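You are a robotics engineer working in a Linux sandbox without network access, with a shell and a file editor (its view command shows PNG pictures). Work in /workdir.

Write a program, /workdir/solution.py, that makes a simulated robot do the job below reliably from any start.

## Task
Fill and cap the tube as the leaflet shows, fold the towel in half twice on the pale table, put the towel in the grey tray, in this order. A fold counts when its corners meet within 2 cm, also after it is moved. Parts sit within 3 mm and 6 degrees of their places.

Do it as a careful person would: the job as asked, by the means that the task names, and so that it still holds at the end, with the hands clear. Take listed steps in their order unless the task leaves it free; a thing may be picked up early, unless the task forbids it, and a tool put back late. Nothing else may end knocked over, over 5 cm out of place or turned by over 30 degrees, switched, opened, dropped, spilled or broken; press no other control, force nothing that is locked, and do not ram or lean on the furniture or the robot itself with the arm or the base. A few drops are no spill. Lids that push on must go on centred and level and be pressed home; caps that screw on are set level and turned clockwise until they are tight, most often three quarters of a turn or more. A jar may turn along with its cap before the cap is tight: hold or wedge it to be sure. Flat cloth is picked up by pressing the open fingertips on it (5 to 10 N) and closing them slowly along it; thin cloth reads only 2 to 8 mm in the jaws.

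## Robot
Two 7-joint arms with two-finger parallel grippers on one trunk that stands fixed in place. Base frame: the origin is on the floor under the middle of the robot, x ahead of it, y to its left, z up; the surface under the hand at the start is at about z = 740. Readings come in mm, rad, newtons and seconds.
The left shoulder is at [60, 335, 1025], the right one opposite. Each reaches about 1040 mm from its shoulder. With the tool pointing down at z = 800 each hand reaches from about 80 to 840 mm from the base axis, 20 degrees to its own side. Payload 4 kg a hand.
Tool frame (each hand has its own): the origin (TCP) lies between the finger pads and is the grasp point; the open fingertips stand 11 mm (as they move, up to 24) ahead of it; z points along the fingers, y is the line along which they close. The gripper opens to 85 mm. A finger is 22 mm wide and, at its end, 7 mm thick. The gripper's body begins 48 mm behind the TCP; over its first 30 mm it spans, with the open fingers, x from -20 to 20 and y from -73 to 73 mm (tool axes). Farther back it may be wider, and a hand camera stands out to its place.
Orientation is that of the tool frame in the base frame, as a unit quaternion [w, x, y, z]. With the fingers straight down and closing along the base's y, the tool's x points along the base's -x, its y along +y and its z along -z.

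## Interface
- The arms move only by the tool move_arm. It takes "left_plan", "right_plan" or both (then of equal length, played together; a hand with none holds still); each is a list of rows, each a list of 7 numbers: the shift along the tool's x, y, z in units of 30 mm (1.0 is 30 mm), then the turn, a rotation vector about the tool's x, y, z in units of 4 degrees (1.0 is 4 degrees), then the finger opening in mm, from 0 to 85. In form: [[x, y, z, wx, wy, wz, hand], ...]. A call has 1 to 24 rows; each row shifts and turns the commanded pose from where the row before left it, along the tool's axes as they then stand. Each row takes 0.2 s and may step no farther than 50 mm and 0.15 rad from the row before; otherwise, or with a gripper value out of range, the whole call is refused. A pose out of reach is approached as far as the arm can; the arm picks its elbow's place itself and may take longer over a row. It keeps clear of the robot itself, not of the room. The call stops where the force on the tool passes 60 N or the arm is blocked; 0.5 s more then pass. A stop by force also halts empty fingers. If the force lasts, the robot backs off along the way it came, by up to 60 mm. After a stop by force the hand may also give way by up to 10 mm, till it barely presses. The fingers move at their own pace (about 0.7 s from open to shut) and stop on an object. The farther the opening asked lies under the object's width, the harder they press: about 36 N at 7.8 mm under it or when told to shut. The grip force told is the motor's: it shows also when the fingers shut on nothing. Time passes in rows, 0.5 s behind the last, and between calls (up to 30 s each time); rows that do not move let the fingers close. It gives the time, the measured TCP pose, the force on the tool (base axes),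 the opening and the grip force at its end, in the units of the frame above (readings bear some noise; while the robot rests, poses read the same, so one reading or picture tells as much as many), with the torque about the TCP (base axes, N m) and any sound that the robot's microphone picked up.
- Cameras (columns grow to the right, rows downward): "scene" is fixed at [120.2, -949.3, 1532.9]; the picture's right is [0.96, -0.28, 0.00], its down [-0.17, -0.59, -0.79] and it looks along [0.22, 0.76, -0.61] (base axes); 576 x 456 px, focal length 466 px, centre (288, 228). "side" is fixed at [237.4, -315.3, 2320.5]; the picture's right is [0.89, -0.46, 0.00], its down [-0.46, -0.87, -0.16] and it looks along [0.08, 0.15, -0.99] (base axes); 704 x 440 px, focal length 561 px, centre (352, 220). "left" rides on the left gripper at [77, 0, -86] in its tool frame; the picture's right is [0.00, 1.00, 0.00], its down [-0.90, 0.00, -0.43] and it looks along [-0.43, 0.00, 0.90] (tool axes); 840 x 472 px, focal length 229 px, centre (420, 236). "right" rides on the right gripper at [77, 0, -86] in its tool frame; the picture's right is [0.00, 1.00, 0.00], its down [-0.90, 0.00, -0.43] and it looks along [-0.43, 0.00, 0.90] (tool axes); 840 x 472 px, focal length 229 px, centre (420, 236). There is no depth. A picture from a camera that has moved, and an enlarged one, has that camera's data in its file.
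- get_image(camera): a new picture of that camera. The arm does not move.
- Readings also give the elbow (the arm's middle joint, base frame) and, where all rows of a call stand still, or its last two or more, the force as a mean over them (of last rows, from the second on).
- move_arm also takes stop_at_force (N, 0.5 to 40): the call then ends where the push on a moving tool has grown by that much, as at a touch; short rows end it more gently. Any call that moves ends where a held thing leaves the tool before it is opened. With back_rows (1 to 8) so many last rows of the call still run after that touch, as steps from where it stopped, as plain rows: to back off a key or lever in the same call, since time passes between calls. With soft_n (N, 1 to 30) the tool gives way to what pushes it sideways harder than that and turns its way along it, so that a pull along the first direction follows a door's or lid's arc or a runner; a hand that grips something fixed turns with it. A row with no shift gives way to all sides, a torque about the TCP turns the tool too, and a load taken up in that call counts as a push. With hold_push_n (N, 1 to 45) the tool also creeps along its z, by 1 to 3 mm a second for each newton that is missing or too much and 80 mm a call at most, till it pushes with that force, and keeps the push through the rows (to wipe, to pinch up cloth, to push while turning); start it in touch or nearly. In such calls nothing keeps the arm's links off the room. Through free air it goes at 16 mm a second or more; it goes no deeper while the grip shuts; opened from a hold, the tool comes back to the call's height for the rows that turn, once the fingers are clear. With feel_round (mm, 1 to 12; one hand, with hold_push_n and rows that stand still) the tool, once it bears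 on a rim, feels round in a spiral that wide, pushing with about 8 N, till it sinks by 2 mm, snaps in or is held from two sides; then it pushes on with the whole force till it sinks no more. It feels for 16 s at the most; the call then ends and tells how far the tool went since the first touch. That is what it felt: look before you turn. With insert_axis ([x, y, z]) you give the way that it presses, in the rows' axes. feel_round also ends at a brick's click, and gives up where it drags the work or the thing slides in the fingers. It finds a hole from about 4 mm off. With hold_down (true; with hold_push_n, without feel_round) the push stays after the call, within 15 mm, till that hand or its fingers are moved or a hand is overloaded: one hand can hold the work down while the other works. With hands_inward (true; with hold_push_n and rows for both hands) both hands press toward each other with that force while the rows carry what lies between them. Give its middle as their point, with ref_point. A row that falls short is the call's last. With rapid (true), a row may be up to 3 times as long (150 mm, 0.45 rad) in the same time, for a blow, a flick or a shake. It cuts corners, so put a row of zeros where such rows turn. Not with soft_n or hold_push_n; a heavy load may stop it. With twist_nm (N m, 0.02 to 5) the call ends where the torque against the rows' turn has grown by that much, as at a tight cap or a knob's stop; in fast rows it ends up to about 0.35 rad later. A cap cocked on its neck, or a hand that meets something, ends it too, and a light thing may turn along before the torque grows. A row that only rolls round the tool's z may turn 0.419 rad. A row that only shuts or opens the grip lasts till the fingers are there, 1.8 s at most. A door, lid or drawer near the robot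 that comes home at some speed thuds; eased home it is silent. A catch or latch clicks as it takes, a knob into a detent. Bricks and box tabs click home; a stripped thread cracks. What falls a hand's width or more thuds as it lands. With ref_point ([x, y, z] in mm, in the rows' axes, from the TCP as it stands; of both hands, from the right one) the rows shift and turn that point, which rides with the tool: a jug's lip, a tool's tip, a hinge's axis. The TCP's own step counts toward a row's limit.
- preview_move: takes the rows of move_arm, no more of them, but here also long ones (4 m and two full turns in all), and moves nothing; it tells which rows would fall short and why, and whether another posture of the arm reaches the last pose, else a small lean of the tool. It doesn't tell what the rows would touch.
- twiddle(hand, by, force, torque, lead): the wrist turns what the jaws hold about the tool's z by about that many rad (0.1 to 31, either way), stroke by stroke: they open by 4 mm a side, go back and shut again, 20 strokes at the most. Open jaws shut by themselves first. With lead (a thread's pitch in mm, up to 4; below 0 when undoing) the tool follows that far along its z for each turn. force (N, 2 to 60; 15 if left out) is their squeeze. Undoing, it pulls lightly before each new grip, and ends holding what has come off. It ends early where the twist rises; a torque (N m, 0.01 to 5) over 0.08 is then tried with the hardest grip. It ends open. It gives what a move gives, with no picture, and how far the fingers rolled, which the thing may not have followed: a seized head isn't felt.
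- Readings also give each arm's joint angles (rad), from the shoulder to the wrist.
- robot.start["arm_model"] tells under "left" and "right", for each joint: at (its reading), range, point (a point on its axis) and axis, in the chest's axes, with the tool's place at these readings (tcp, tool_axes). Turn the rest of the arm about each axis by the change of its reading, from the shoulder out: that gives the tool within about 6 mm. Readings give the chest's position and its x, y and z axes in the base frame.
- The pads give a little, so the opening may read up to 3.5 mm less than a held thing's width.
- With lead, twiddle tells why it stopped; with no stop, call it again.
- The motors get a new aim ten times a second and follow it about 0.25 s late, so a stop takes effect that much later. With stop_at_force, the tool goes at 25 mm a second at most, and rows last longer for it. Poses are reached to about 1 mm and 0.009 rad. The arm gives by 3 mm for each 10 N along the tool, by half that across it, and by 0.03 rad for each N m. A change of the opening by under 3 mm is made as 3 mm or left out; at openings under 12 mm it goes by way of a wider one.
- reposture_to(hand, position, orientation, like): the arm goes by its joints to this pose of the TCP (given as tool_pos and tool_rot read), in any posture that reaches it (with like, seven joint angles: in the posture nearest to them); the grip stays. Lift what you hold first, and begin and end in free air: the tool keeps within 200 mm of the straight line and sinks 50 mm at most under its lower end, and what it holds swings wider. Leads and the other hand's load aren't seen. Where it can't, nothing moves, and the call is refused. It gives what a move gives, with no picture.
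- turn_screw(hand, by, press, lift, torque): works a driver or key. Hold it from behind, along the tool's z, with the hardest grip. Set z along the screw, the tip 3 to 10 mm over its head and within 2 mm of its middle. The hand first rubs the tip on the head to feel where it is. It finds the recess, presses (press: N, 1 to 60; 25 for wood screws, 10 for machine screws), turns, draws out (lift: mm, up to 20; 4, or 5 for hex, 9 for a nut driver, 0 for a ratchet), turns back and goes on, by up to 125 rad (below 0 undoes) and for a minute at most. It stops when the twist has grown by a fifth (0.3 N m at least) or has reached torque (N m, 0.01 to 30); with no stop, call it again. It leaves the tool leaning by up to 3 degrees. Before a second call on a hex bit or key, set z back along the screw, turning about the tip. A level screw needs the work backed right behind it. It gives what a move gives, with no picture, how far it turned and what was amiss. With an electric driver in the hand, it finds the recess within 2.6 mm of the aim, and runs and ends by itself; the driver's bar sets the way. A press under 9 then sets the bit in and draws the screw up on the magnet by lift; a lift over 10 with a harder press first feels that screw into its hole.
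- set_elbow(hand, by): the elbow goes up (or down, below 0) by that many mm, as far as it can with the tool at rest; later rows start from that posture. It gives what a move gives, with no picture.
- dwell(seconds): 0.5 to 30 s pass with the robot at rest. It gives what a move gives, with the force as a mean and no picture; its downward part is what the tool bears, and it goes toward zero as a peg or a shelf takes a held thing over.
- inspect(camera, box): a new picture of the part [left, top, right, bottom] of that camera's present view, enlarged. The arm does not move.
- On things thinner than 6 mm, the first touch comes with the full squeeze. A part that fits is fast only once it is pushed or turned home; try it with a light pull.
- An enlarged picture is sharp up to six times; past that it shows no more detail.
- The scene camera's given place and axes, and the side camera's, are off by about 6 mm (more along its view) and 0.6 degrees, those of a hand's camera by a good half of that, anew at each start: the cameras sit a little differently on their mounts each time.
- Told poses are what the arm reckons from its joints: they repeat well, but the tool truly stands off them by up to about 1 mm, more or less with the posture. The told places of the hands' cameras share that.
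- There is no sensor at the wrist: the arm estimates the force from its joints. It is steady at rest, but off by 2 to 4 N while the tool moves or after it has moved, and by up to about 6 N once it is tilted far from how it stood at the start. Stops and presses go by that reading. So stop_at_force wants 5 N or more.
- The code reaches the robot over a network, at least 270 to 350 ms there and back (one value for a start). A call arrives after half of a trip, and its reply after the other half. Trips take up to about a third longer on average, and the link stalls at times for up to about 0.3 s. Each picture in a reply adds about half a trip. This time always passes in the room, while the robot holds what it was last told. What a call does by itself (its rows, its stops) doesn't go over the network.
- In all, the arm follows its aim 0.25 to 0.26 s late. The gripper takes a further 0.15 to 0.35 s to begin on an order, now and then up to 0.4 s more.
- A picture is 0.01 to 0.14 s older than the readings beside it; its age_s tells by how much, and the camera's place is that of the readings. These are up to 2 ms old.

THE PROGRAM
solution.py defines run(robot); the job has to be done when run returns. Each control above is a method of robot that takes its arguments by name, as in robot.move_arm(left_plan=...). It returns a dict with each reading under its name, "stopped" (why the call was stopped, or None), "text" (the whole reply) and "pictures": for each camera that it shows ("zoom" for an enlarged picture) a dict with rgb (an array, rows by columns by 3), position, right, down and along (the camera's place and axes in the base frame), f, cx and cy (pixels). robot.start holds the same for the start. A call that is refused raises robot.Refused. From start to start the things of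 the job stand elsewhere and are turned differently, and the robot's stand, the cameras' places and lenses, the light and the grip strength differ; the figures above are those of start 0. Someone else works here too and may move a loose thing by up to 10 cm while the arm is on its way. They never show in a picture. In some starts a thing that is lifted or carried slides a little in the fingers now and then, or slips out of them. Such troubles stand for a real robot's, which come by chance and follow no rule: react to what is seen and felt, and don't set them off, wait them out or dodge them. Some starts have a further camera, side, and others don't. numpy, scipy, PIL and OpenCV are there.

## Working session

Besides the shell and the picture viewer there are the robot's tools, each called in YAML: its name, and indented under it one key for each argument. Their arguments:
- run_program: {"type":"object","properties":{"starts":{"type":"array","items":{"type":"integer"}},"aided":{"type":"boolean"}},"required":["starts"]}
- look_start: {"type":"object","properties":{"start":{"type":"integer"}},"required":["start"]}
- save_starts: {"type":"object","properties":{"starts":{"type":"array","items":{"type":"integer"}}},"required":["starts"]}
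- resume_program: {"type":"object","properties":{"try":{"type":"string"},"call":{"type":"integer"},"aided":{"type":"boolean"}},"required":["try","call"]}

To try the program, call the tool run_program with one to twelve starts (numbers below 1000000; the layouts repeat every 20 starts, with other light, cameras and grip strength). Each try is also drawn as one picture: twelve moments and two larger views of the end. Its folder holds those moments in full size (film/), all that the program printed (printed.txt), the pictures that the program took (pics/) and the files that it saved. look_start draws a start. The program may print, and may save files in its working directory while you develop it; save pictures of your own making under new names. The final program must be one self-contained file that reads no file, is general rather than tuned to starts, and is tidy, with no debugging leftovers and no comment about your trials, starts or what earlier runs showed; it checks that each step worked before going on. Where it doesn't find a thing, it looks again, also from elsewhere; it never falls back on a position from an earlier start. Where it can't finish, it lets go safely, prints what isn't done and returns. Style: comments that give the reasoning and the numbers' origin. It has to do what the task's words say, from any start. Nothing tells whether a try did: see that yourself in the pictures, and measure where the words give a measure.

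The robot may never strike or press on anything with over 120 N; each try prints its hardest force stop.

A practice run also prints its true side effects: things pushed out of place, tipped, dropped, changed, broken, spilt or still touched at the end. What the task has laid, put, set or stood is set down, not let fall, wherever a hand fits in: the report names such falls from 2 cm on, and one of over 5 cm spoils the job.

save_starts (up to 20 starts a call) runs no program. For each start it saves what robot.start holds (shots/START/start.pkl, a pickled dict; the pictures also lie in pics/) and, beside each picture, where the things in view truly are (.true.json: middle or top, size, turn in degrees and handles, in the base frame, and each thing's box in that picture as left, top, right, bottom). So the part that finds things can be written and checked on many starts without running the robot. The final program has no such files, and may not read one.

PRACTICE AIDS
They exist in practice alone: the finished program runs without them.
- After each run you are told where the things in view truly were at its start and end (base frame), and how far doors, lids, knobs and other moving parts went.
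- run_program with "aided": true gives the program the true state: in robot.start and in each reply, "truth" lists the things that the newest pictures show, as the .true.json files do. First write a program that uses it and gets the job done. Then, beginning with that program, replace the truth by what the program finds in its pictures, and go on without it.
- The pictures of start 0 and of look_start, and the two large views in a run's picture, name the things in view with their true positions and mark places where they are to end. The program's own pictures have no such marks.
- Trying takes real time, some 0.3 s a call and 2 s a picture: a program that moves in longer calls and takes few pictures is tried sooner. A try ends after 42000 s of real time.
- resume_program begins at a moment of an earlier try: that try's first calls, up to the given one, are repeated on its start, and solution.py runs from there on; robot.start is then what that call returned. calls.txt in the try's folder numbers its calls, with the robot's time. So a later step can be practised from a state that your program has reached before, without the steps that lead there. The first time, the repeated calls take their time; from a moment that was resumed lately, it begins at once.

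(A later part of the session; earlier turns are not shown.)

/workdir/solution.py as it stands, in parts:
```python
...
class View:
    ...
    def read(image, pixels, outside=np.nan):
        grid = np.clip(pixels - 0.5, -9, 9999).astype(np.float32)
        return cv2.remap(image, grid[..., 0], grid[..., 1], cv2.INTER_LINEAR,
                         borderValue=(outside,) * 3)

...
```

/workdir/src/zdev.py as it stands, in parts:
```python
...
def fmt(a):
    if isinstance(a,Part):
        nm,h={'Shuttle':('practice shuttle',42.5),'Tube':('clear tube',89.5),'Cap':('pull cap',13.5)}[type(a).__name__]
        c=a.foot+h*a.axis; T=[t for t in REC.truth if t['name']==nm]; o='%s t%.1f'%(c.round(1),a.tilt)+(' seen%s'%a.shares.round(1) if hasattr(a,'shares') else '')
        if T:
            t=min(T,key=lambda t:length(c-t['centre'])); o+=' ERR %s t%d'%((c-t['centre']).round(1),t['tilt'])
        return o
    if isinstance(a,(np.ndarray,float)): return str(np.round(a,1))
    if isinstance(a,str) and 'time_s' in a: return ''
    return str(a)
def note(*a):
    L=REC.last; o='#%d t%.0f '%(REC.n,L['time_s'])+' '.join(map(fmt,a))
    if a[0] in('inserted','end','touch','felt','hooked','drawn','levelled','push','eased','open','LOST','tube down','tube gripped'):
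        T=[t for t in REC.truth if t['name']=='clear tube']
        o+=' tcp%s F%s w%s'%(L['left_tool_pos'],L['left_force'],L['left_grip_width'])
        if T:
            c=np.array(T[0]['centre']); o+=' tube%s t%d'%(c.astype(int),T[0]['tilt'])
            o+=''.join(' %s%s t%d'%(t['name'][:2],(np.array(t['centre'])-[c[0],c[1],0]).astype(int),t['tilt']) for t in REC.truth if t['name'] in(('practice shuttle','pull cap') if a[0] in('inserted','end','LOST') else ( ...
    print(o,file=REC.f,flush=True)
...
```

run_program:
  starts: [1,2,4,7,8,12,13,16,18,19]
  aided: true

```text
start 1: the program ran to its end; ended at 61 s after 34 calls; force stops 0; side effects: ck shuttle3 is still touched; picture: runs/011_start1/film.png
truly, at the start (base frame, mm): clear tube middle [470.0, 105.0, 835.0], turned -22.0 degrees; practice shuttle middle [287.0, 327.0, 790.0], turned -119.0 degrees; practice shuttle middle [401.0, 281.0, 790.0], turned 83.0 degrees; practice shuttle middle [497.0, 331.0, 787.0], turned -146.0 degrees; practice shuttle middle [388.0, 180.0, 790.0], turned 83.0 degrees; pull cap middle [285.0, 192.0, 761.0], turned 83.0 degrees; towel middle [370.0, -163.0, 762.0], its own corners [[273.0, -147.0, 744.0], [350.0, -103.0, 744.0], [354.0, -79.0, 764.0], [448.0, -313.0, 751.0]], 27% lying open; pale table top [615.0, -125.0, 740.0], turned -90.0 degrees; grey tray top [384.0, -503.0, 744.0], turned 90.0 degrees; shuttle board middle [394.0, 230.0, 746.0], turned -97.0 degrees
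truly, at the end (base frame, mm): clear tube middle [480.0, 168.0, 837.0], turned -22.0 degrees; practice shuttle middle [287.0, 327.0, 790.0], turned -119.0 degrees; practice shuttle middle [401.0, 281.0, 790.0], turned 83.0 degrees; practice shuttle middle [497.0, 331.0, 787.0], turned -146.0 degrees; practice shuttle middle [563.0, 214.0, 1005.0], turned 84.0 degrees; pull cap middle [285.0, 192.0, 761.0], turned 83.0 degrees; towel middle [370.0, -163.0, 762.0], its own corners [[273.0, -147.0, 744.0], [350.0, -103.0, 744.0], [354.0, -79.0, 764.0], [448.0, -313.0, 751.0]], 27% lying open; pale table top [615.0, -125.0, 740.0], turned -90.0 degrees; grey tray top [384.0, -503.0, 744.0], turned 90.0 degrees; shuttle board middle [394.0, 230.0, 746.0], turned -97.0 degrees; grey tray middle [384.0, -503.0, 755.0], turned -90.0 degrees; tube leaflet middle [743.0, -94.0, 873.0], turned -75.0 degrees
EXC KeyError('HeldShuttle')

start 2: the program ran to its end; ended at 39 s after 22 calls; force stops 0; side effects: ck shuttle2 is still touched; picture: runs/011_start2/film.png
truly, at the start (base frame, mm): clear tube middle [493.0, 159.0, 837.0], turned -95.0 degrees; practice shuttle middle [299.0, 277.0, 790.0], turned 85.0 degrees; practice shuttle middle [392.0, 299.0, 790.0], turned 143.0 degrees; practice shuttle middle [498.0, 261.0, 790.0], turned 85.0 degrees; practice shuttle middle [390.0, 167.0, 790.0], turned 85.0 degrees; pull cap middle [293.0, 115.0, 759.0], turned -92.0 degrees; towel middle [391.0, -144.0, 762.0], its own corners [[302.0, -143.0, 743.0], [372.0, -91.0, 744.0], [358.0, -55.0, 769.0], [507.0, -269.0, 758.0]], 26% lying open; pale table top [615.0, -125.0, 740.0], turned -90.0 degrees; grey tray top [400.0, -482.0, 744.0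], turned 91.0 degrees; shuttle board middle [394.0, 217.0, 746.0], turned -95.0 degrees; grey tray middle [400.0, -482.0, 755.0], turned -89.0 degrees
truly, at the end (base frame, mm): clear tube middle [493.0, 159.0, 837.0], turned -95.0 degrees; practice shuttle middle [299.0, 277.0, 790.0], turned 85.0 degrees; practice shuttle middle [392.0, 299.0, 790.0], turned 143.0 degrees; practice shuttle middle [458.0, 198.0, 1003.0], turned 85.0 degrees; practice shuttle middle [390.0, 167.0, 790.0], turned 85.0 degrees; pull cap middle [293.0, 115.0, 759.0], turned -92.0 degrees; towel middle [391.0, -144.0, 762.0], its own corners [[302.0, -143.0, 743.0], [372.0, -91.0, 744.0], [358.0, -55.0, 769.0], [507.0, -269.0, 758.0]], 26% lying open; pale table top [615.0, -125.0, 740.0], turned -90.0 degrees; grey tray top [400.0, -482.0, 744.0], turned 91.0 degrees; shuttle board middle [394.0, 217.0, 746.0], turned -95.0 degrees; grey tray middle [400.0, -482.0, 755.0], turned -89.0 degrees
EXC KeyError('HeldShuttle')

start 4: the program ran to its end; ended at 32 s after 22 calls; force stops 0; side effects: ck shuttle3 is still touched; picture: runs/011_start4/film.png
truly, at the start (base frame, mm): clear tube middle [510.0, 173.0, 837.0], turned -162.0 degrees; practice shuttle middle [295.0, 333.0, 787.0], turned 179.0 degrees; practice shuttle middle [404.0, 297.0, 790.0], turned 107.0 degrees; practice shuttle middle [497.0, 322.0, 790.0], turned -8.0 degrees; practice shuttle middle [425.0, 112.0, 787.0], turned -83.0 degrees; pull cap middle [321.0, 158.0, 761.0], turned -168.0 degrees; towel middle [412.0, -179.0, 761.0], its own corners [[317.0, -177.0, 743.0], [386.0, -122.0, 743.0], [408.0, -80.0, 747.0], [518.0, -307.0, 750.0]], 29% lying open; pale table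 top [615.0, -125.0, 740.0], turned -90.0 degrees; grey tray top [403.0, -485.0, 744.0], turned 100.0 degrees; shuttle board middle [416.0, 229.0, 746.0], turned -86.0 degrees
truly, at the end (base frame, mm): clear tube middle [510.0, 174.0, 837.0], turned -162.0 degrees; practice shuttle middle [295.0, 333.0, 787.0], turned 179.0 degrees; practice shuttle middle [404.0, 297.0, 790.0], turned 107.0 degrees; practice shuttle middle [497.0, 322.0, 790.0], turned -8.0 degrees; practice shuttle middle [435.0, 174.0, 1006.0], turned -83.0 degrees; pull cap middle [321.0, 158.0, 761.0], turned -168.0 degrees; towel middle [412.0, -179.0, 761.0], its own corners [[317.0, -177.0, 743.0], [386.0, -122.0, 743.0], [408.0, -80.0, 747.0], [518.0, -307.0, 750.0]], 29% lying open; pale table top [615.0, -125.0, 740.0], turned -90.0 degrees; grey tray top [403.0, -485.0, 744.0], turned 100.0 degrees; shuttle board middle [416.0, 229.0, 746.0], turned -86.0 degrees; grey tray middle [403.0, -485.0, 755.0], turned -80.0 degrees
EXC KeyError('HeldShuttle')

start 7: the program ran to its end; ended at 36 s after 22 calls; force stops 0; side effects: ck shuttle3 is still touched; picture: runs/011_start7/film.png
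truly, at the start (base frame, mm): clear tube middle [546.0, 216.0, 837.0], turned -94.0 degrees; practice shuttle middle [338.0, 304.0, 790.0], turned 64.0 degrees; practice shuttle middle [450.0, 326.0, 790.0], turned 86.0 degrees; practice shuttle middle [567.0, 379.0, 787.0], turned -90.0 degrees; practice shuttle middle [443.0, 224.0, 790.0], turned 86.0 degrees; pull cap middle [340.0, 172.0, 760.0], turned 28.0 degrees; towel middle [477.0, -116.0, 760.0], its own corners [[382.0, -133.0, 743.0], [436.0, -62.0, 743.0], [434.0, -35.0, 759.0], [619.0, -211.0, 752.0]], 27% lying open; pale table top [665.0, -75.0, 740.0], turned -90.0 degrees; grey tray top [473.0, -445.0, 744.0], turned 91.0 degrees; shuttle board middle [446.0, 274.0, 746.0], turned -94.0 degrees
truly, at the end (base frame, mm): clear tube middle [546.0, 216.0, 837.0], turned -94.0 degrees; practice shuttle middle [338.0, 304.0, 790.0], turned 64.0 degrees; practice shuttle middle [450.0, 326.0, 790.0], turned 86.0 degrees; practice shuttle middle [567.0, 379.0, 787.0], turned -90.0 degrees; practice shuttle middle [503.0, 174.0, 1005.0], turned 86.0 degrees; pull cap middle [340.0, 172.0, 760.0], turned 28.0 degrees; towel middle [477.0, -116.0, 760.0], its own corners [[382.0, -133.0, 743.0], [436.0, -62.0, 743.0], [434.0, -35.0, 759.0], [619.0, -211.0, 752.0]], 27% lying open; pale table top [665.0, -75.0, 740.0], turned -90.0 degrees; grey tray top [473.0, -445.0, 744.0], turned 91.0 degrees; shuttle board middle [446.0, 274.0, 746.0], turned -94.0 degrees; grey tray middle [473.0, -445.0, 755.0], turned -89.0 degrees; tube leaflet middle [798.0, -35.0, 873.0], turned -91.0 degrees
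EXC KeyError('HeldShuttle')

start 8: the program ran to its end; ended at 35 s after 22 calls; force stops 0; side effects: ck shuttle3 is still touched; picture: runs/011_start8/film.png
truly, at the start (base frame, mm): clear tube middle [563.0, 223.0, 837.0], turned -89.0 degrees; practice shuttle middle [357.0, 321.0, 790.0], turned 91.0 degrees; practice shuttle middle [457.0, 323.0, 790.0], turned 91.0 degrees; practice shuttle middle [556.0, 364.0, 790.0], turned 9.0 degrees; practice shuttle middle [464.0, 182.0, 790.0], turned 164.0 degrees; pull cap middle [355.0, 219.0, 761.0], turned 91.0 degrees; towel middle [429.0, -22.0, 761.0], its own corners [[334.0, -24.0, 743.0], [400.0, 33.0, 744.0], [399.0, 66.0, 747.0], [550.0, -137.0, 758.0]], 27% lying open; pale table top [665.0, -75.0, 740.0], turned -90.0 degrees; grey tray top [424.0, -439.0, 744.0], turned 94.0 degrees; shuttle board middle [458.0, 271.0, 746.0], turned -89.0 degrees; tube leaflet middle [774.0, -102.0, 873.0], turned -103.0 degrees
truly, at the end (base frame, mm): clear tube middle [563.0, 223.0, 837.0], turned -89.0 degrees; practice shuttle middle [357.0, 321.0, 790.0], turned 91.0 degrees; practice shuttle middle [457.0, 323.0, 790.0], turned 91.0 degrees; practice shuttle middle [556.0, 364.0, 790.0], turned 9.0 degrees; practice shuttle middle [512.0, 252.0, 1005.0], turned 164.0 degrees; pull cap middle [355.0, 219.0, 761.0], turned 91.0 degrees; towel middle [429.0, -22.0, 761.0], its own corners [[334.0, -24.0, 743.0], [400.0, 33.0, 744.0], [399.0, 66.0, 747.0], [550.0, -137.0, 758.0]], 27% lying open; pale table top [665.0, -75.0, 740.0], turned -90.0 degrees; grey tray top [424.0, -439.0, 744.0], turned 94.0 degrees; shuttle board middle [458.0, 271.0, 746.0], turned -89.0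 degrees; grey tray middle [424.0, -439.0, 755.0], turned -86.0 degrees
EXC KeyError('HeldShuttle')

start 12: the program ran to its end; ended at 34 s after 22 calls; force stops 0; side effects: ck shuttle3 is still touched; picture: runs/011_start12/film.png
truly, at the start (base frame, mm): clear tube middle [497.0, 153.0, 837.0], turned -76.0 degrees; practice shuttle middle [300.0, 273.0, 790.0], turned 90.0 degrees; practice shuttle middle [400.0, 274.0, 790.0], turned 90.0 degrees; practice shuttle middle [488.0, 336.0, 787.0], turned -53.0 degrees; practice shuttle middle [401.0, 172.0, 790.0], turned 90.0 degrees; pull cap middle [304.0, 153.0, 761.0], turned 102.0 degrees; towel middle [332.0, -116.0, 761.0], its own corners [[241.0, -95.0, 743.0], [325.0, -60.0, 744.0], [322.0, -26.0, 777.0], [414.0, -272.0, 755.0]], 27% lying open; pale table top [615.0, -125.0, 740.0], turned -90.0 degrees; grey tray top [390.0, -526.0, 744.0], turned 88.0 degrees; shuttle board middle [400.0, 222.0, 746.0], turned -90.0 degrees; tube leaflet middle [731.0, -89.0, 873.0], turned -98.0 degrees
truly, at the end (base frame, mm): clear tube middle [497.0, 153.0, 837.0], turned -76.0 degrees; practice shuttle middle [300.0, 273.0, 790.0], turned 90.0 degrees; practice shuttle middle [400.0, 274.0, 790.0], turned 90.0 degrees; practice shuttle middle [488.0, 336.0, 787.0], turned -53.0 degrees; practice shuttle middle [481.0, 185.0, 1004.0], turned 90.0 degrees; pull cap middle [304.0, 153.0, 761.0], turned 102.0 degrees; towel middle [332.0, -116.0, 761.0], its own corners [[241.0, -95.0, 743.0], [325.0, -60.0, 744.0], [322.0, -26.0, 777.0], [414.0, -272.0, 755.0]], 27% lying open; pale table top [615.0, -125.0, 740.0], turned -90.0 degrees; grey tray top [390.0, -526.0,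 744.0], turned 88.0 degrees; shuttle board middle [400.0, 222.0, 746.0], turned -90.0 degrees; grey tray middle [390.0, -526.0, 755.0], turned -92.0 degrees; tube leaflet middle [731.0, -89.0, 873.0], turned -98.0 degrees
EXC KeyError('HeldShuttle')

start 13: the program ran to its end; ended at 33 s after 22 calls; force stops 0; side effects: ck shuttle2 is still touched; picture: runs/011_start13/film.png
truly, at the start (base frame, mm): clear tube middle [543.0, 262.0, 837.0], turned -83.0 degrees; practice shuttle middle [328.0, 338.0, 790.0], turned 97.0 degrees; practice shuttle middle [435.0, 385.0, 790.0], turned -38.0 degrees; practice shuttle middle [527.0, 363.0, 790.0], turned 97.0 degrees; practice shuttle middle [440.0, 249.0, 790.0], turned 97.0 degrees; pull cap middle [337.0, 237.0, 761.0], turned 97.0 degrees; towel middle [461.0, -49.0, 761.0], its own corners [[365.0, -53.0, 743.0], [430.0, 7.0, 743.0], [431.0, 33.0, 746.0], [588.0, -160.0, 752.0]], 27% lying open; pale table top [665.0, -75.0, 740.0], turned -90.0 degrees; grey tray top [424.0, -471.0, 744.0], turned 86.0 degrees; shuttle board middle [434.0, 299.0, 746.0], turned -83.0 degrees
truly, at the end (base frame, mm): clear tube middle [543.0, 262.0, 837.0], turned -83.0 degrees; practice shuttle middle [328.0, 338.0, 790.0], turned 97.0 degrees; practice shuttle middle [435.0, 385.0, 790.0], turned -38.0 degrees; practice shuttle middle [506.0, 284.0, 1003.0], turned 97.0 degrees; practice shuttle middle [440.0, 249.0, 790.0], turned 97.0 degrees; pull cap middle [337.0, 237.0, 761.0], turned 97.0 degrees; towel middle [461.0, -49.0, 761.0], its own corners [[365.0, -53.0, 743.0], [430.0, 7.0, 743.0], [431.0, 33.0, 746.0], [588.0, -160.0, 752.0]], 27% lying open; pale table top [665.0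, -75.0, 740.0], turned -90.0 degrees; grey tray top [424.0, -471.0, 744.0], turned 86.0 degrees; shuttle board middle [434.0, 299.0, 746.0], turned -83.0 degrees; grey tray middle [424.0, -471.0, 755.0], turned -94.0 degrees
EXC KeyError('HeldShuttle')

start 16: the program ran to its end; ended at 36 s after 22 calls; force stops 0; side effects: ck shuttle3 is still touched; picture: runs/011_start16/film.png
truly, at the start (base frame, mm): clear tube middle [504.0, 127.0, 837.0], turned -93.0 degrees; practice shuttle middle [306.0, 275.0, 790.0], turned 110.0 degrees; practice shuttle middle [427.0, 295.0, 787.0], turned -74.0 degrees; practice shuttle middle [522.0, 268.0, 790.0], turned 29.0 degrees; practice shuttle middle [419.0, 128.0, 790.0], turned -179.0 degrees; pull cap middle [292.0, 149.0, 761.0], turned -106.0 degrees; towel middle [424.0, -147.0, 761.0], its own corners [[330.0, -134.0, 743.0], [404.0, -87.0, 743.0], [406.0, -62.0, 760.0], [520.0, -284.0, 745.0]], 27% lying open; pale table top [615.0, -125.0, 740.0], turned -90.0 degrees; grey tray top [381.0, -509.0, 744.0], turned 94.0 degrees; shuttle board middle [403.0, 182.0, 746.0], turned -93.0 degrees; grey tray middle [381.0, -509.0, 755.0], turned -86.0 degrees; tube leaflet middle [763.0, -55.0, 873.0], turned -85.0 degrees
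truly, at the end (base frame, mm): clear tube middle [504.0, 127.0, 837.0], turned -93.0 degrees; practice shuttle middle [306.0, 275.0, 790.0], turned 110.0 degrees; practice shuttle middle [427.0, 295.0, 787.0], turned -74.0 degrees; practice shuttle middle [522.0, 268.0, 790.0], turned 29.0 degrees; practice shuttle middle [471.0, 136.0, 1002.0], turned -176.0 degrees; pull cap middle [292.0, 149.0, 761.0], turned -106.0 degrees; towel middle [424.0, -147.0, 761.0], its own corners [[330.0, -134.0, 743.0], [404.0, -87.0, 743.0], [406.0, -62.0, 760.0], [520.0, -284.0, 745.0]], 27% lying open; pale table top [615.0, -125.0, 740.0], turned -90.0 degrees; grey tray top [381.0, -509.0, 744.0], turned 94.0 degrees; shuttle board middle [403.0, 182.0, 746.0], turned -93.0 degrees; grey tray middle [381.0, -509.0, 755.0], turned -86.0 degrees; tube leaflet middle [763.0, -55.0, 873.0], turned -85.0 degrees
EXC KeyError('HeldShuttle')

start 18: the program ran to its end; ended at 37 s after 22 calls; force stops 0; side effects: ck shuttle3 is still touched; picture: runs/011_start18/film.png
truly, at the start (base frame, mm): clear tube middle [522.0, 161.0, 837.0], turned -90.0 degrees; practice shuttle middle [318.0, 263.0, 790.0], turned 90.0 degrees; practice shuttle middle [419.0, 300.0, 790.0], turned 54.0 degrees; practice shuttle middle [531.0, 282.0, 790.0], turned -88.0 degrees; practice shuttle middle [428.0, 141.0, 790.0], turned -61.0 degrees; pull cap middle [314.0, 161.0, 761.0], turned 90.0 degrees; towel middle [389.0, -69.0, 762.0], its own corners [[306.0, -56.0, 743.0], [373.0, -11.0, 743.0], [371.0, 20.0, 767.0], [490.0, -209.0, 751.0]], 26% lying open; pale table top [615.0, -125.0, 740.0], turned -90.0 degrees; grey tray top [401.0, -498.0, 744.0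], turned 88.0 degrees; shuttle board middle [418.0, 211.0, 746.0], turned -90.0 degrees; tube leaflet middle [725.0, -63.0, 873.0], turned -80.0 degrees
truly, at the end (base frame, mm): clear tube middle [522.0, 161.0, 837.0], turned -90.0 degrees; practice shuttle middle [318.0, 263.0, 790.0], turned 90.0 degrees; practice shuttle middle [419.0, 300.0, 790.0], turned 54.0 degrees; practice shuttle middle [531.0, 282.0, 790.0], turned -88.0 degrees; practice shuttle middle [590.0, 229.0, 1004.0], turned -62.0 degrees; pull cap middle [314.0, 161.0, 761.0], turned 90.0 degrees; towel middle [389.0, -69.0, 762.0], its own corners [[306.0, -56.0, 743.0], [373.0, -11.0, 743.0], [371.0, 20.0, 767.0], [490.0, -209.0, 751.0]], 26% lying open; pale table top [615.0, -125.0, 740.0], turned -90.0 degrees; grey tray top [401.0, -498.0, 744.0], turned 88.0 degrees; shuttle board middle [418.0, 211.0, 746.0], turned -90.0 degrees; tube leaflet middle [725.0, -63.0, 873.0], turned -80.0 degrees; grey tray middle [401.0, -498.0, 755.0], turned -92.0 degrees
EXC KeyError('HeldShuttle')

start 19: the program ran to its end; ended at 35 s after 22 calls; force stops 0; side effects: ck shuttle3 is still touched; picture: runs/011_start19/film.png
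truly, at the start (base frame, mm): clear tube middle [474.0, 179.0, 837.0], turned -95.0 degrees; practice shuttle middle [279.0, 297.0, 790.0], turned 85.0 degrees; practice shuttle middle [378.0, 289.0, 790.0], turned 85.0 degrees; practice shuttle middle [502.0, 339.0, 788.0], turned -151.0 degrees; practice shuttle middle [375.0, 142.0, 790.0], turned 97.0 degrees; pull cap middle [267.0, 195.0, 761.0], turned 85.0 degrees; towel middle [444.0, -107.0, 761.0], its own corners [[354.0, -103.0, 743.0], [428.0, -50.0, 743.0], [429.0, -19.0, 756.0], [560.0, -228.0, 745.0]], 27% lying open; pale table top [615.0, -125.0, 740.0], turned -90.0 degrees; grey tray top [392.0, -486.0, 744.0], turned 75.0 degrees; shuttle board middle [374.0, 237.0, 746.0], turned -95.0 degrees
truly, at the end (base frame, mm): clear tube middle [474.0, 179.0, 837.0], turned -95.0 degrees; practice shuttle middle [279.0, 297.0, 790.0], turned 85.0 degrees; practice shuttle middle [378.0, 289.0, 790.0], turned 85.0 degrees; practice shuttle middle [502.0, 339.0, 788.0], turned -151.0 degrees; practice shuttle middle [416.0, 212.0, 1007.0], turned 97.0 degrees; pull cap middle [267.0, 195.0, 761.0], turned 85.0 degrees; towel middle [444.0, -107.0, 761.0], its own corners [[354.0, -103.0, 743.0], [428.0, -50.0, 743.0], [429.0, -19.0, 756.0], [560.0, -228.0, 745.0]], 27% lying open; pale table top [615.0, -125.0, 740.0], turned -90.0 degrees; grey tray top [392.0, -486.0, 744.0], turned 75.0 degrees; shuttle board middle [374.0, 237.0, 746.0], turned -95.0 degrees; grey tray middle [392.0, -486.0, 755.0], turned -105.0 degrees
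EXC KeyError('HeldShuttle')
```

```bash
cd /workdir; python3 - <<'EOF'
p='src/zdev.py'; s=open(p).read()
s=s.replace("{'Shuttle':('practice shuttle',42.5),","{'Shuttle':('practice shuttle',42.5),'HeldShuttle':('practice shuttle',42.5),")
s=s.replace("def note(*a):\n","def note(*a):\n    try: _note(*a)\n    except Exception as e: print('noteerr',repr(e),a,file=REC.f,flush=True)\ndef _note(*a):\n")
open(p,'w').write(s)
EOF
cat src/[a-e]_*.py src/zdev.py > solution.py; grep -h -E " (tube|search) " runs/011_start*/log.txt | cut -c1-120 | head -30; rm -rf runs/011_* runs/00[2-6]_*; df -h . | tail -1
```

```text
#11 t21 tube [468.9 105.3 834.7] t12.5 seen[1.  0.9] ERR [-1.1  0.3 -0.3] t12
#16 t32 tube gripped tcp[466.9, 88.7, 911.3] F[-0.3, 0.2, 1.3] w74.8 tube[470 105 835] t12
#18 t37 tube down [479.2 168.4 748. ] tcp[479.2, 168.0, 915.2] F[-1.3, 0.2, 2.0] w74.8 tube[480 168 838] t0
#23 t41 tube [479.3 166.9 837.3] t0.0 seen[1. 0.] ERR [-0.7 -1.1  0.3] t0
#32 t59 tube [479.  165.8 837.9] t0.0 seen[0.7 0.3] ERR [-1.  -2.2  0.9] t0
#11 t18 tube [498.4 154.5 837.4] t0.0 seen[1.  0.2] ERR [1.4 1.5 0.4] t0
#20 t32 tube [499.3 152.5 837.3] t0.0 seen[0.8 0.4] ERR [ 2.3 -0.5  0.3] t0
#11 t18 tube [544.2 261.8 837.9] t0.0 seen[1. 0.] ERR [ 1.2 -0.2  0.9] t0
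#20 t31 tube [544.  261.  837.9] t0.0 seen[0.8 0.1] ERR [ 1.  -1.   0.9] t0
#11 t19 tube [506.3 126.5 838. ] t0.0 seen[1. 0.] ERR [ 2.3 -0.5  1. ] t0
#20 t33 tube [506.6 126.1 837.8] t0.0 seen[0.9 0.1] ERR [ 2.6 -0.9  0.8] t0
#11 t18 tube [522.1 160.6 837.1] t0.0 seen[1. 0.] ERR [ 0.1 -0.4  0.1] t0
#20 t35 tube [522.  160.6 837.2] t0.0 seen[0.6 0. ] ERR [ 0.  -0.4  0.2] t0
#11 t19 tube [473.7 178.8 838.7] t0.0 seen[1. 0.] ERR [-0.3 -0.2  1.7] t0
#20 t33 tube [473.2 178.4 838.3] t0.0 seen[1.  0.1] ERR [-0.8 -0.6  1.3] t0
#11 t19 tube [494.8 160.9 837.9] t0.0 seen[0.9 0. ] ERR [1.8 1.9 0.9] t0
#20 t36 tube [494.9 159.3 837.8] t0.0 seen[0.9 0. ] ERR [1.9 0.3 0.8] t0
#11 t17 tube [510.  174.5 838.4] t0.0 seen[0.8 0.1] ERR [0.  1.5 1.4] t0
#20 t30 tube [510.3 174.5 838.2] t0.0 seen[1.  0.1] ERR [0.3 0.5 1.2] t0
#11 t19 tube [547.  216.  837.7] t0.0 seen[0.9 0. ] ERR [1.  0.  0.7] t0
#20 t34 tube [547.6 216.9 837.5] t0.0 seen[0.8 0. ] ERR [1.6 0.9 0.5] t0
#11 t19 tube [562.4 221.6 838.4] t0.0 seen[1. 0.] ERR [-0.6 -1.4  1.4] t0
#20 t33 tube [562.2 221.9 837.9] t0.0 seen[0.9 0.1] ERR [-0.8 -1.1  0.9] t0
/dev/vda        252G  2.3G   79G   3% /
```

run_program:
  starts: [1,2,7,8,12,16,18,19]
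  aided: true

```text
start 1: the program ran to its end; ended at 85 s after 51 calls; force stops 0; side effects: none; picture: runs/012_start1/film.png
truly, at the start (base frame, mm): clear tube middle [470.0, 105.0, 835.0], turned -22.0 degrees; practice shuttle middle [287.0, 327.0, 790.0], turned -119.0 degrees; practice shuttle middle [401.0, 281.0, 790.0], turned 83.0 degrees; practice shuttle middle [497.0, 331.0, 787.0], turned -146.0 degrees; practice shuttle middle [388.0, 180.0, 790.0], turned 83.0 degrees; pull cap middle [285.0, 192.0, 761.0], turned 83.0 degrees; towel middle [370.0, -163.0, 762.0], its own corners [[273.0, -147.0, 744.0], [350.0, -103.0, 744.0], [354.0, -79.0, 764.0], [448.0, -313.0, 751.0]], 27% lying open; pale table top [615.0, -125.0, 740.0], turned -90.0 degrees; grey tray top [384.0, -503.0, 744.0], turned 90.0 degrees; shuttle board middle [394.0, 230.0, 746.0], turned -97.0 degrees
truly, at the end (base frame, mm): clear tube middle [479.0, 168.0, 837.0], turned -22.0 degrees; practice shuttle middle [287.0, 327.0, 790.0], turned -119.0 degrees; practice shuttle middle [380.0, 202.0, 790.0], turned 84.0 degrees; practice shuttle middle [497.0, 331.0, 787.0], turned -146.0 degrees; practice shuttle middle [477.0, 168.0, 794.0], turned 89.0 degrees; pull cap middle [285.0, 192.0, 761.0], turned 83.0 degrees; towel middle [370.0, -163.0, 762.0], its own corners [[273.0, -147.0, 744.0], [350.0, -103.0, 744.0], [354.0, -79.0, 764.0], [448.0, -313.0, 751.0]], 27% lying open; pale table top [615.0, -125.0, 740.0], turned -90.0 degrees; grey tray top [384.0, -503.0, 744.0], turned 90.0 degrees; shuttle board middle [394.0, 230.0, 746.0], turned -97.0 degrees; grey tray middle [384.0, -503.0, 755.0], turned -90.0 degrees
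EXC Failed('lost')

start 2: the program ran to its end; ended at 180 s after 128 calls; force stops 0; side effects: none; picture: runs/012_start2/film.png
truly, at the start (base frame, mm): clear tube middle [493.0, 159.0, 837.0], turned -95.0 degrees; practice shuttle middle [299.0, 277.0, 790.0], turned 85.0 degrees; practice shuttle middle [392.0, 299.0, 790.0], turned 143.0 degrees; practice shuttle middle [498.0, 261.0, 790.0], turned 85.0 degrees; practice shuttle middle [390.0, 167.0, 790.0], turned 85.0 degrees; pull cap middle [293.0, 115.0, 759.0], turned -92.0 degrees; towel middle [391.0, -144.0, 762.0], its own corners [[302.0, -143.0, 743.0], [372.0, -91.0, 744.0], [358.0, -55.0, 769.0], [507.0, -269.0, 758.0]], 26% lying open; pale table top [615.0, -125.0, 740.0], turned -90.0 degrees; grey tray top [400.0, -482.0, 744.0], turned 91.0 degrees; shuttle board middle [394.0, 217.0, 746.0], turned -95.0 degrees; grey tray middle [400.0, -482.0, 755.0], turned -89.0 degrees
truly, at the end (base frame, mm): clear tube middle [498.0, 159.0, 837.0], turned -95.0 degrees; practice shuttle middle [502.0, 155.0, 873.0], turned 84.0 degrees; practice shuttle middle [501.0, 157.0, 847.0], turned 146.0 degrees; practice shuttle middle [499.0, 158.0, 794.0], turned 81.0 degrees; practice shuttle middle [499.0, 158.0, 821.0], turned 77.0 degrees; pull cap middle [498.0, 159.0, 932.0], turned -88.0 degrees; towel middle [391.0, -144.0, 762.0], its own corners [[302.0, -143.0, 743.0], [372.0, -91.0, 744.0], [358.0, -55.0, 769.0], [507.0, -269.0, 758.0]], 26% lying open; pale table top [615.0, -125.0, 740.0], turned -90.0 degrees; grey tray top [400.0, -482.0, 744.0], turned 91.0 degrees; shuttle board middle [394.0, 217.0, 746.0], turned -95.0 degrees; grey tray middle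 [400.0, -482.0, 755.0], turned -89.0 degrees

start 7: the program ran to its end; ended at 180 s after 127 calls; force stops 0; side effects: none; picture: runs/012_start7/film.png
truly, at the start (base frame, mm): clear tube middle [546.0, 216.0, 837.0], turned -94.0 degrees; practice shuttle middle [338.0, 304.0, 790.0], turned 64.0 degrees; practice shuttle middle [450.0, 326.0, 790.0], turned 86.0 degrees; practice shuttle middle [567.0, 379.0, 787.0], turned -90.0 degrees; practice shuttle middle [443.0, 224.0, 790.0], turned 86.0 degrees; pull cap middle [340.0, 172.0, 760.0], turned 28.0 degrees; towel middle [477.0, -116.0, 760.0], its own corners [[382.0, -133.0, 743.0], [436.0, -62.0, 743.0], [434.0, -35.0, 759.0], [619.0, -211.0, 752.0]], 27% lying open; pale table top [665.0, -75.0, 740.0], turned -90.0 degrees; grey tray top [473.0, -445.0, 744.0], turned 91.0 degrees; shuttle board middle [446.0, 274.0, 746.0], turned -94.0 degrees
truly, at the end (base frame, mm): clear tube middle [549.0, 216.0, 837.0], turned -93.0 degrees; practice shuttle middle [547.0, 216.0, 873.0], turned 75.0 degrees; practice shuttle middle [548.0, 216.0, 821.0], turned 90.0 degrees; practice shuttle middle [546.0, 217.0, 847.0], turned -92.0 degrees; practice shuttle middle [548.0, 216.0, 794.0], turned 77.0 degrees; pull cap middle [549.0, 216.0, 932.0], turned 28.0 degrees; towel middle [477.0, -116.0, 760.0], its own corners [[382.0, -133.0, 743.0], [436.0, -62.0, 743.0], [434.0, -35.0, 759.0], [619.0, -211.0, 752.0]], 27% lying open; pale table top [665.0, -75.0, 740.0], turned -90.0 degrees; grey tray top [473.0, -445.0, 744.0], turned 91.0 degrees; shuttle board middle [446.0, 274.0, 746.0], turned -94.0 degrees; grey tray middle [473.0, -445.0, 755.0], turned -89.0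 degrees; tube leaflet middle [798.0, -35.0, 873.0], turned -91.0 degrees

start 8: the program ran to its end; ended at 113 s after 84 calls; force stops 0; side effects: ck shuttle1 is still touched; picture: runs/012_start8/film.png
truly, at the start (base frame, mm): clear tube middle [563.0, 223.0, 837.0], turned -89.0 degrees; practice shuttle middle [357.0, 321.0, 790.0], turned 91.0 degrees; practice shuttle middle [457.0, 323.0, 790.0], turned 91.0 degrees; practice shuttle middle [556.0, 364.0, 790.0], turned 9.0 degrees; practice shuttle middle [464.0, 182.0, 790.0], turned 164.0 degrees; pull cap middle [355.0, 219.0, 761.0], turned 91.0 degrees; towel middle [429.0, -22.0, 761.0], its own corners [[334.0, -24.0, 743.0], [400.0, 33.0, 744.0], [399.0, 66.0, 747.0], [550.0, -137.0, 758.0]], 27% lying open; pale table top [665.0, -75.0, 740.0], turned -90.0 degrees; grey tray top [424.0, -439.0, 744.0], turned 94.0 degrees; shuttle board middle [458.0, 271.0, 746.0], turned -89.0 degrees; tube leaflet middle [774.0, -102.0, 873.0], turned -103.0 degrees
truly, at the end (base frame, mm): clear tube middle [563.0, 223.0, 837.0], turned -89.0 degrees; practice shuttle middle [357.0, 321.0, 790.0], turned 91.0 degrees; practice shuttle middle [403.0, 225.0, 1003.0], turned 91.0 degrees; practice shuttle middle [564.0, 221.0, 821.0], turned 15.0 degrees; practice shuttle middle [564.0, 221.0, 794.0], turned 170.0 degrees; pull cap middle [355.0, 219.0, 761.0], turned 91.0 degrees; towel middle [429.0, -22.0, 761.0], its own corners [[334.0, -24.0, 743.0], [400.0, 33.0, 744.0], [399.0, 66.0, 747.0], [550.0, -137.0, 758.0]], 27% lying open; pale table top [665.0, -75.0, 740.0], turned -90.0 degrees; grey tray top [424.0, -439.0, 744.0], turned 94.0 degrees; shuttle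 board middle [458.0, 271.0, 746.0], turned -89.0 degrees; grey tray middle [424.0, -439.0, 755.0], turned -86.0 degrees
EXC Failed('the tube was not found')

start 12: the program ran to its end; ended at 219 s after 146 calls; force stops 0; side effects: none; picture: runs/012_start12/film.png
truly, at the start (base frame, mm): clear tube middle [497.0, 153.0, 837.0], turned -76.0 degrees; practice shuttle middle [300.0, 273.0, 790.0], turned 90.0 degrees; practice shuttle middle [400.0, 274.0, 790.0], turned 90.0 degrees; practice shuttle middle [488.0, 336.0, 787.0], turned -53.0 degrees; practice shuttle middle [401.0, 172.0, 790.0], turned 90.0 degrees; pull cap middle [304.0, 153.0, 761.0], turned 102.0 degrees; towel middle [332.0, -116.0, 761.0], its own corners [[241.0, -95.0, 743.0], [325.0, -60.0, 744.0], [322.0, -26.0, 777.0], [414.0, -272.0, 755.0]], 27% lying open; pale table top [615.0, -125.0, 740.0], turned -90.0 degrees; grey tray top [390.0, -526.0, 744.0], turned 88.0 degrees; shuttle board middle [400.0, 222.0, 746.0], turned -90.0 degrees; tube leaflet middle [731.0, -89.0, 873.0], turned -98.0 degrees
truly, at the end (base frame, mm): clear tube middle [502.0, 155.0, 837.0], turned -76.0 degrees; practice shuttle middle [505.0, 154.0, 873.0], turned 90.0 degrees; practice shuttle middle [502.0, 154.0, 821.0], turned 98.0 degrees; practice shuttle middle [503.0, 153.0, 847.0], turned -55.0 degrees; practice shuttle middle [502.0, 154.0, 794.0], turned 88.0 degrees; pull cap middle [503.0, 156.0, 933.0], turned 105.0 degrees; towel middle [332.0, -116.0, 761.0], its own corners [[241.0, -95.0, 743.0], [325.0, -60.0, 744.0], [322.0, -26.0, 777.0], [414.0, -272.0, 755.0]], 27% lying open; pale table top [615.0, -125.0, 740.0], turned -90.0 degrees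; grey tray top [390.0, -526.0, 744.0], turned 88.0 degrees; shuttle board middle [401.0, 221.0, 746.0], turned -89.0 degrees; grey tray middle [390.0, -526.0, 755.0], turned -92.0 degrees

start 16: the program ran to its end; ended at 55 s after 38 calls; force stops 0; side effects: none; picture: runs/012_start16/film.png
truly, at the start (base frame, mm): clear tube middle [504.0, 127.0, 837.0], turned -93.0 degrees; practice shuttle middle [306.0, 275.0, 790.0], turned 110.0 degrees; practice shuttle middle [427.0, 295.0, 787.0], turned -74.0 degrees; practice shuttle middle [522.0, 268.0, 790.0], turned 29.0 degrees; practice shuttle middle [419.0, 128.0, 790.0], turned -179.0 degrees; pull cap middle [292.0, 149.0, 761.0], turned -106.0 degrees; towel middle [424.0, -147.0, 761.0], its own corners [[330.0, -134.0, 743.0], [404.0, -87.0, 743.0], [406.0, -62.0, 760.0], [520.0, -284.0, 745.0]], 27% lying open; pale table top [615.0, -125.0, 740.0], turned -90.0 degrees; grey tray top [381.0, -509.0, 744.0], turned 94.0 degrees; shuttle board middle [403.0, 182.0, 746.0], turned -93.0 degrees; grey tray middle [381.0, -509.0, 755.0], turned -86.0 degrees; tube leaflet middle [763.0, -55.0, 873.0], turned -85.0 degrees
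truly, at the end (base frame, mm): clear tube middle [504.0, 127.0, 837.0], turned -93.0 degrees; practice shuttle middle [306.0, 275.0, 790.0], turned 110.0 degrees; practice shuttle middle [385.0, 317.0, 782.0], turned -77.0 degrees; practice shuttle middle [428.0, 373.0, 760.0], turned -30.0 degrees; practice shuttle middle [504.0, 128.0, 794.0], turned 172.0 degrees; pull cap middle [292.0, 149.0, 761.0], turned -106.0 degrees; towel middle [424.0, -147.0, 761.0], its own corners [[330.0, -134.0, 743.0], [404.0, -87.0, 743.0], [406.0, -62.0, 760.0], [520.0, -284.0, 745.0]], 27% lying open; pale table top [615.0, -125.0, 740.0], turned -90.0 degrees; grey tray top [381.0, -509.0, 744.0], turned 94.0 degrees; shuttle board middle [403.0, 182.0, 746.0], turned -93.0 degrees; grey tray middle [381.0, -509.0, 755.0], turned -86.0 degrees; tube leaflet middle [763.0, -55.0, 873.0], turned -85.0 degrees
EXC Failed('lost')

start 18: the program ran to its end; ended at 166 s after 126 calls; force stops 0; side effects: none; picture: runs/012_start18/film.png
truly, at the start (base frame, mm): clear tube middle [522.0, 161.0, 837.0], turned -90.0 degrees; practice shuttle middle [318.0, 263.0, 790.0], turned 90.0 degrees; practice shuttle middle [419.0, 300.0, 790.0], turned 54.0 degrees; practice shuttle middle [531.0, 282.0, 790.0], turned -88.0 degrees; practice shuttle middle [428.0, 141.0, 790.0], turned -61.0 degrees; pull cap middle [314.0, 161.0, 761.0], turned 90.0 degrees; towel middle [389.0, -69.0, 762.0], its own corners [[306.0, -56.0, 743.0], [373.0, -11.0, 743.0], [371.0, 20.0, 767.0], [490.0, -209.0, 751.0]], 26% lying open; pale table top [615.0, -125.0, 740.0], turned -90.0 degrees; grey tray top [401.0, -498.0, 744.0], turned 88.0 degrees; shuttle board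 middle [418.0, 211.0, 746.0], turned -90.0 degrees; tube leaflet middle [725.0, -63.0, 873.0], turned -80.0 degrees
truly, at the end (base frame, mm): clear tube middle [525.0, 161.0, 837.0], turned -90.0 degrees; practice shuttle middle [526.0, 161.0, 874.0], turned 87.0 degrees; practice shuttle middle [524.0, 161.0, 847.0], turned 52.0 degrees; practice shuttle middle [524.0, 161.0, 821.0], turned -88.0 degrees; practice shuttle middle [524.0, 161.0, 794.0], turned -61.0 degrees; pull cap middle [525.0, 161.0, 932.0], turned 91.0 degrees; towel middle [389.0, -69.0, 762.0], its own corners [[306.0, -56.0, 743.0], [373.0, -11.0, 743.0], [371.0, 20.0, 767.0], [490.0, -209.0, 751.0]], 26% lying open; pale table top [615.0, -125.0, 740.0], turned -90.0 degrees; grey tray top [401.0, -498.0, 744.0], turned 88.0 degrees; shuttle board middle [418.0, 211.0, 746.0], turned -90.0 degrees; grey tray middle [401.0, -498.0, 755.0], turned -92.0 degrees; tube leaflet middle [725.0, -63.0, 873.0], turned -80.0 degrees

start 19: the program ran to its end; ended at 188 s after 142 calls; force stops 0; side effects: none; picture: runs/012_start19/film.png
truly, at the start (base frame, mm): clear tube middle [474.0, 179.0, 837.0], turned -95.0 degrees; practice shuttle middle [279.0, 297.0, 790.0], turned 85.0 degrees; practice shuttle middle [378.0, 289.0, 790.0], turned 85.0 degrees; practice shuttle middle [502.0, 339.0, 788.0], turned -151.0 degrees; practice shuttle middle [375.0, 142.0, 790.0], turned 97.0 degrees; pull cap middle [267.0, 195.0, 761.0], turned 85.0 degrees; towel middle [444.0, -107.0, 761.0], its own corners [[354.0, -103.0, 743.0], [428.0, -50.0, 743.0], [429.0, -19.0, 756.0], [560.0, -228.0, 745.0]], 27% lying open; pale table top [615.0, -125.0, 740.0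], turned -90.0 degrees; grey tray top [392.0, -486.0, 744.0], turned 75.0 degrees; shuttle board middle [374.0, 237.0, 746.0], turned -95.0 degrees
truly, at the end (base frame, mm): clear tube middle [475.0, 178.0, 837.0], turned -94.0 degrees; practice shuttle middle [477.0, 176.0, 874.0], turned 83.0 degrees; practice shuttle middle [474.0, 178.0, 821.0], turned 95.0 degrees; practice shuttle middle [475.0, 177.0, 847.0], turned -135.0 degrees; practice shuttle middle [475.0, 178.0, 794.0], turned 108.0 degrees; pull cap middle [475.0, 179.0, 933.0], turned 87.0 degrees; towel middle [444.0, -107.0, 761.0], its own corners [[354.0, -103.0, 743.0], [428.0, -50.0, 743.0], [429.0, -19.0, 756.0], [560.0, -228.0, 745.0]], 27% lying open; pale table top [615.0, -125.0, 740.0], turned -90.0 degrees; grey tray top [392.0, -486.0, 744.0], turned 75.0 degrees; shuttle board middle [375.0, 237.0, 746.0], turned -95.0 degrees; grey tray middle [392.0, -486.0, 755.0], turned -105.0 degrees
```

```bash
cd /workdir; for s in 2 7 12 18 19; do echo == $s; grep -E "mode|inserted|touch|felt|hooked|drawn|levelled|push|eased|open|end|cap|#[0-9]+ [^t]" runs/012_start$s/log.txt | sed -e 's/tcp\[[^]]*, \([0-9.]*\)\]/z\1/' | cut -c1-190 | grep -v "inserted [123]"; done
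```

```text
== 2
#0 t0 mode hook
   #32 heard: thud
#97 t136 inserted 4 z980.2 F[1.0, -0.6, -0.8] w32.8 tube[493 159 837] t0 pr[  1  -4 873] t4 pr[  2  -2 847] t4 pr[  1  -2 794] t0 pr[  1  -2 821] t1
#100 t138 cap [294.5 116.5 761. ] t0.0 seen[1. 1.] ERR [1.5 1.5 2. ] t8 90.76262
#103 t143 cap [294.1 116.4 764.1] t0.0 seen[0.8 1. ] ERR [1.1 1.4 5.1] t8 92.08764
#118 t163 hooked z966.7 F[1.6, 1.4, 3.4] w10.0 tube[493 159 837] t0 pu[ -5  -2 939] t7
#119 t164 drawn z965.4 F[-0.3, 1.4, 1.2] w10.0 tube[494 158 838] t0 pu[  0  -1 938] t7
#120 t166 levelled z962.3 F[-0.9, -0.1, 0.9] w10.0 tube[494 158 838] t0 pu[ -1  -1 935] t2
#121 t168 push 12 False z960.1 F[-1.2, 0.7, 11.0] w10.0 tube[494 157 837] t0 pu[  0  -1 933] t2
   #122 heard: snap
#122 t170 push 25 True z959.3 F[-3.4, 2.6, 24.2] w10.0 tube[495 156 838] t1 pu[  0  -1 932] t1
#123 t172 push 42 False z959.0 F[-5.9, 5.8, 42.2] w10.0 tube[496 156 838] t1 pu[  1  -2 932] t1
#124 t173 eased z958.9 F[-5.5, 5.8, 42.9] w10.0 tube[497 157 838] t1 pu[  1  -2 932] t1
#125 t176 open z959.3 F[-1.6, 0.3, -0.2] w29.6 tube[498 159 837] t0 pu[  0   0 932] t0
#128 t179 end z1030.4 F[-0.7, -0.2, -1.0] w29.6 tube[498 159 837] t0 pr[  4  -4 873] t6 pr[  3  -2 847] t5 pr[  1  -1 794] t0 pr[  1  -1 821] t5 pu[  0   0 932] t0
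== 7
#0 t0 mode hook
#96 t132 inserted 4 z980.3 F[2.3, 0.5, 1.0] w32.8 tube[546 216 837] t0 pr[ -1   1 873] t2 pr[  0   0 821] t3 pr[ -1   1 847] t2 pr[  0   0 794] t0
#99 t135 cap [340.1 172.2 760.9] t0.0 seen[0.9 1. ] ERR [0.1 0.2 0.9] t9 28.528614
#102 t140 cap [340.  171.  761.1] t7.8 seen[1.  0.8] ERR [ 0.  -1.   1.1] t9 27.32343
#117 t162 hooked z963.6 F[1.3, 1.4, 4.6] w10.0 tube[546 216 837] t0 pu[  6  -2 940] t10
#118 t164 drawn z962.1 F[2.6, -1.2, 3.5] w10.0 tube[546 217 838] t1 pu[  3   0 938] t10
#119 t166 levelled z960.5 F[2.9, -0.7, 6.3] w10.0 tube[547 217 838] t1 pu[  2   1 936] t7
#120 t168 push 12 False z960.3 F[0.9, 0.5, 11.4] w10.0 tube[547 217 838] t1 pu[  3   1 936] t7
   #121 heard: snap
#121 t169 push 25 True z955.4 F[0.0, 2.5, 21.1] w10.0 tube[547 217 838] t1 pu[  1   0 932] t1
#122 t171 push 42 False z954.8 F[-2.1, 5.0, 41.1] w10.0 tube[547 216 837] t0 pu[  1   0 931] t0
#123 t172 eased z954.6 F[-1.9, 3.2, 41.7] w10.0 tube[548 216 837] t0 pu[  0   0 931] t0
#124 t175 open z955.1 F[2.3, 0.1, 1.7] w30.0 tube[549 217 838] t0 pu[ -1   0 932] t0
#127 t179 end z1030.2 F[1.0, 0.7, 0.3] w30.0 tube[549 216 837] t0 pr[ -2   0 873] t2 pr[ -1   0 821] t4 pr[ -3   1 847] t1 pr[ -1   0 794] t0 pu[  0   0 932] t0
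== 12
#0 t0 mode feel
   #31 heard: thud
#110 t152 inserted 4 z978.0 F[-1.3, 0.5, 1.0] w32.9 tube[498 152 837] t0 pr[  1  -1 873] t4 pr[ -1  -1 821] t2 pr[  0  -1 847] t3 pr[ -1  -1 794] t0
#113 t154 cap [304.5 153.4 758.2] t0.0 seen[1. 1.] ERR [ 0.5  0.4 -2.8] t0 102.59932
#116 t159 cap [304.7 155.7 759.6] t6.0 seen[1. 1.] ERR [ 0.7  2.7 -1.4] t0 104.54604
   #137 stopped in row 5 (left hand): the force on the tool changed by as much as was asked; the commanded pose now lies on the row's line, as far along as the tool got
#137 t190 touch z962.6 F[0.1, 0.0, 0.4] w10.1 tube[498 152 838] t0 pu[  1  -1 939] t4
   #138 the left tool went since the first touch: [2.2, 0.4, 0.0]
#138 t207 felt  z962.8 F[-2.1, 0.5, 7.8] w10.1 tube[499 154 837] t0 pu[  2  -3 939] t4
#139 t209 push 12 False z962.7 F[-2.1, 1.1, 12.7] w10.1 tube[499 154 837] t0 pu[  3  -3 939] t4
#140 t210 push 25 False z962.7 F[-3.9, 2.3, 24.8] w10.1 tube[500 154 837] t0 pu[  3  -3 939] t5
#141 t212 push 42 False z962.0 F[-5.5, 3.0, 41.8] w10.3 tube[500 154 837] t0 pu[  3  -4 938] t5
#142 t213 eased z962.1 F[-4.4, 4.0, 41.9] w10.3 tube[501 154 837] t0 pu[  3  -3 938] t6
#143 t216 open z962.9 F[-0.6, 1.5, -1.2] w30.0 tube[502 155 837] t0 pu[  1   0 933] t0
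#146 t219 end z1029.7 F[-0.2, -1.5, -1.6] w30.0 tube[502 155 837] t0 pr[  3  -1 873] t4 pr[  0  -1 821] t3 pr[  1  -2 847] t3 pr[  0  -1 794] t0 pu[  1   1 933] t0
== 18
#0 t0 mode straight
   #32 heard: thud
#97 t129 inserted 4 z980.2 F[-0.5, -0.5, 1.0] w32.8 tube[522 161 837] t0 pr[  1   0 874] t2 pr[  0   0 847] t2 pr[ -1   0 821] t2 pr[ -1   0 794] t0
#100 t131 cap [314.4 160.3 764.5] t0.0 seen[1. 1.] ERR [ 0.4 -0.7  3.5] t0 89.86293
#103 t136 cap [313.7 161.5 763.4] t0.0 seen[1.  0.8] ERR [-0.3  0.5  2.4] t0 91.18943
   #118 stopped in row 4 (left hand): the force on the tool changed by as much as was asked; the commanded pose now lies on the row's line, as far along as the tool got
#118 t154 touch z967.1 F[-1.5, -0.2, 0.6] w9.9 tube[522 161 837] t0 pu[  0   0 942] t2
#119 t156 push 12 False z958.3 F[-1.9, 0.2, 8.7] w9.9 tube[522 160 837] t0 pu[  1   0 933] t2
   #120 heard: snap
#120 t157 push 25 True z956.6 F[-4.9, 1.8, 25.8] w9.9 tube[523 160 837] t0 pu[  0   0 931] t0
#121 t159 push 42 False z954.2 F[-5.6, 2.5, 38.9] w9.9 tube[524 159 837] t0 pu[  0   0 931] t0
#122 t160 eased z954.1 F[-5.7, 4.4, 38.6] w9.9 tube[524 159 837] t0 pu[  1   0 931] t0
#123 t162 open z954.0 F[0.0, 0.1, 1.2] w29.9 tube[525 161 837] t0 pu[  0   0 932] t0
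#126 t165 end z1029.5 F[-0.6, 1.1, 2.6] w29.9 tube[525 161 837] t0 pr[  1   0 874] t2 pr[ -1   0 847] t3 pr[ -1   0 821] t2 pr[ -1   0 794] t0 pu[  0   0 932] t0
== 19
#0 t0 mode straight
   #33 heard: thud
#110 t145 inserted 4 z980.1 F[1.3, 2.4, -2.5] w33.3 tube[474 179 837] t0 pr[  0  -2 874] t1 pr[ -1  -1 821] t1 pr[ -1  -1 847] t2 pr[ -1  -1 794] t0
#113 t147 cap [262.4 195.5 760.7] t0.0 seen[0.9 0.9] ERR [-4.6  0.5 -0.3] t0 85.0005
#116 t152 cap [265.3 195.6 764.7] t0.0 seen[1.  0.7] ERR [-1.7  0.6  3.7] t0 87.093895
   #134 stopped in row 5 (left hand): the force on the tool changed by as much as was asked; the commanded pose now lies on the row's line, as far along as the tool got
#134 t176 touch z967.1 F[0.6, 1.1, -0.6] w9.9 tube[474 179 837] t0 pu[  0   0 941] t1
#135 t178 push 12 False z964.9 F[0.7, 2.5, 11.6] w10.5 tube[475 179 838] t1 pu[  0   1 939] t4
#136 t179 push 25 False z962.7 F[-0.8, -1.0, 19.8] w10.9 tube[476 179 838] t1 pu[  0   1 937] t6
#137 t181 push 42 False z960.4 F[-4.6, 0.6, 42.7] w10.5 tube[477 179 838] t1 pu[  0   1 936] t6
#138 t182 eased z960.2 F[-4.0, 0.4, 42.1] w10.5 tube[477 179 838] t1 pu[  0   1 936] t6
#139 t184 open z959.8 F[-0.2, 0.8, 0.3] w29.9 tube[475 178 837] t0 pu[  0   0 933] t0
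#142 t187 end z1030.3 F[0.2, -0.9, -0.7] w29.9 tube[475 178 837] t0 pr[  2  -2 874] t3 pr[ -1   0 821] t3 pr[  0  -1 847] t4 pr[  0   0 794] t0 pu[  0   1 933] t0
```

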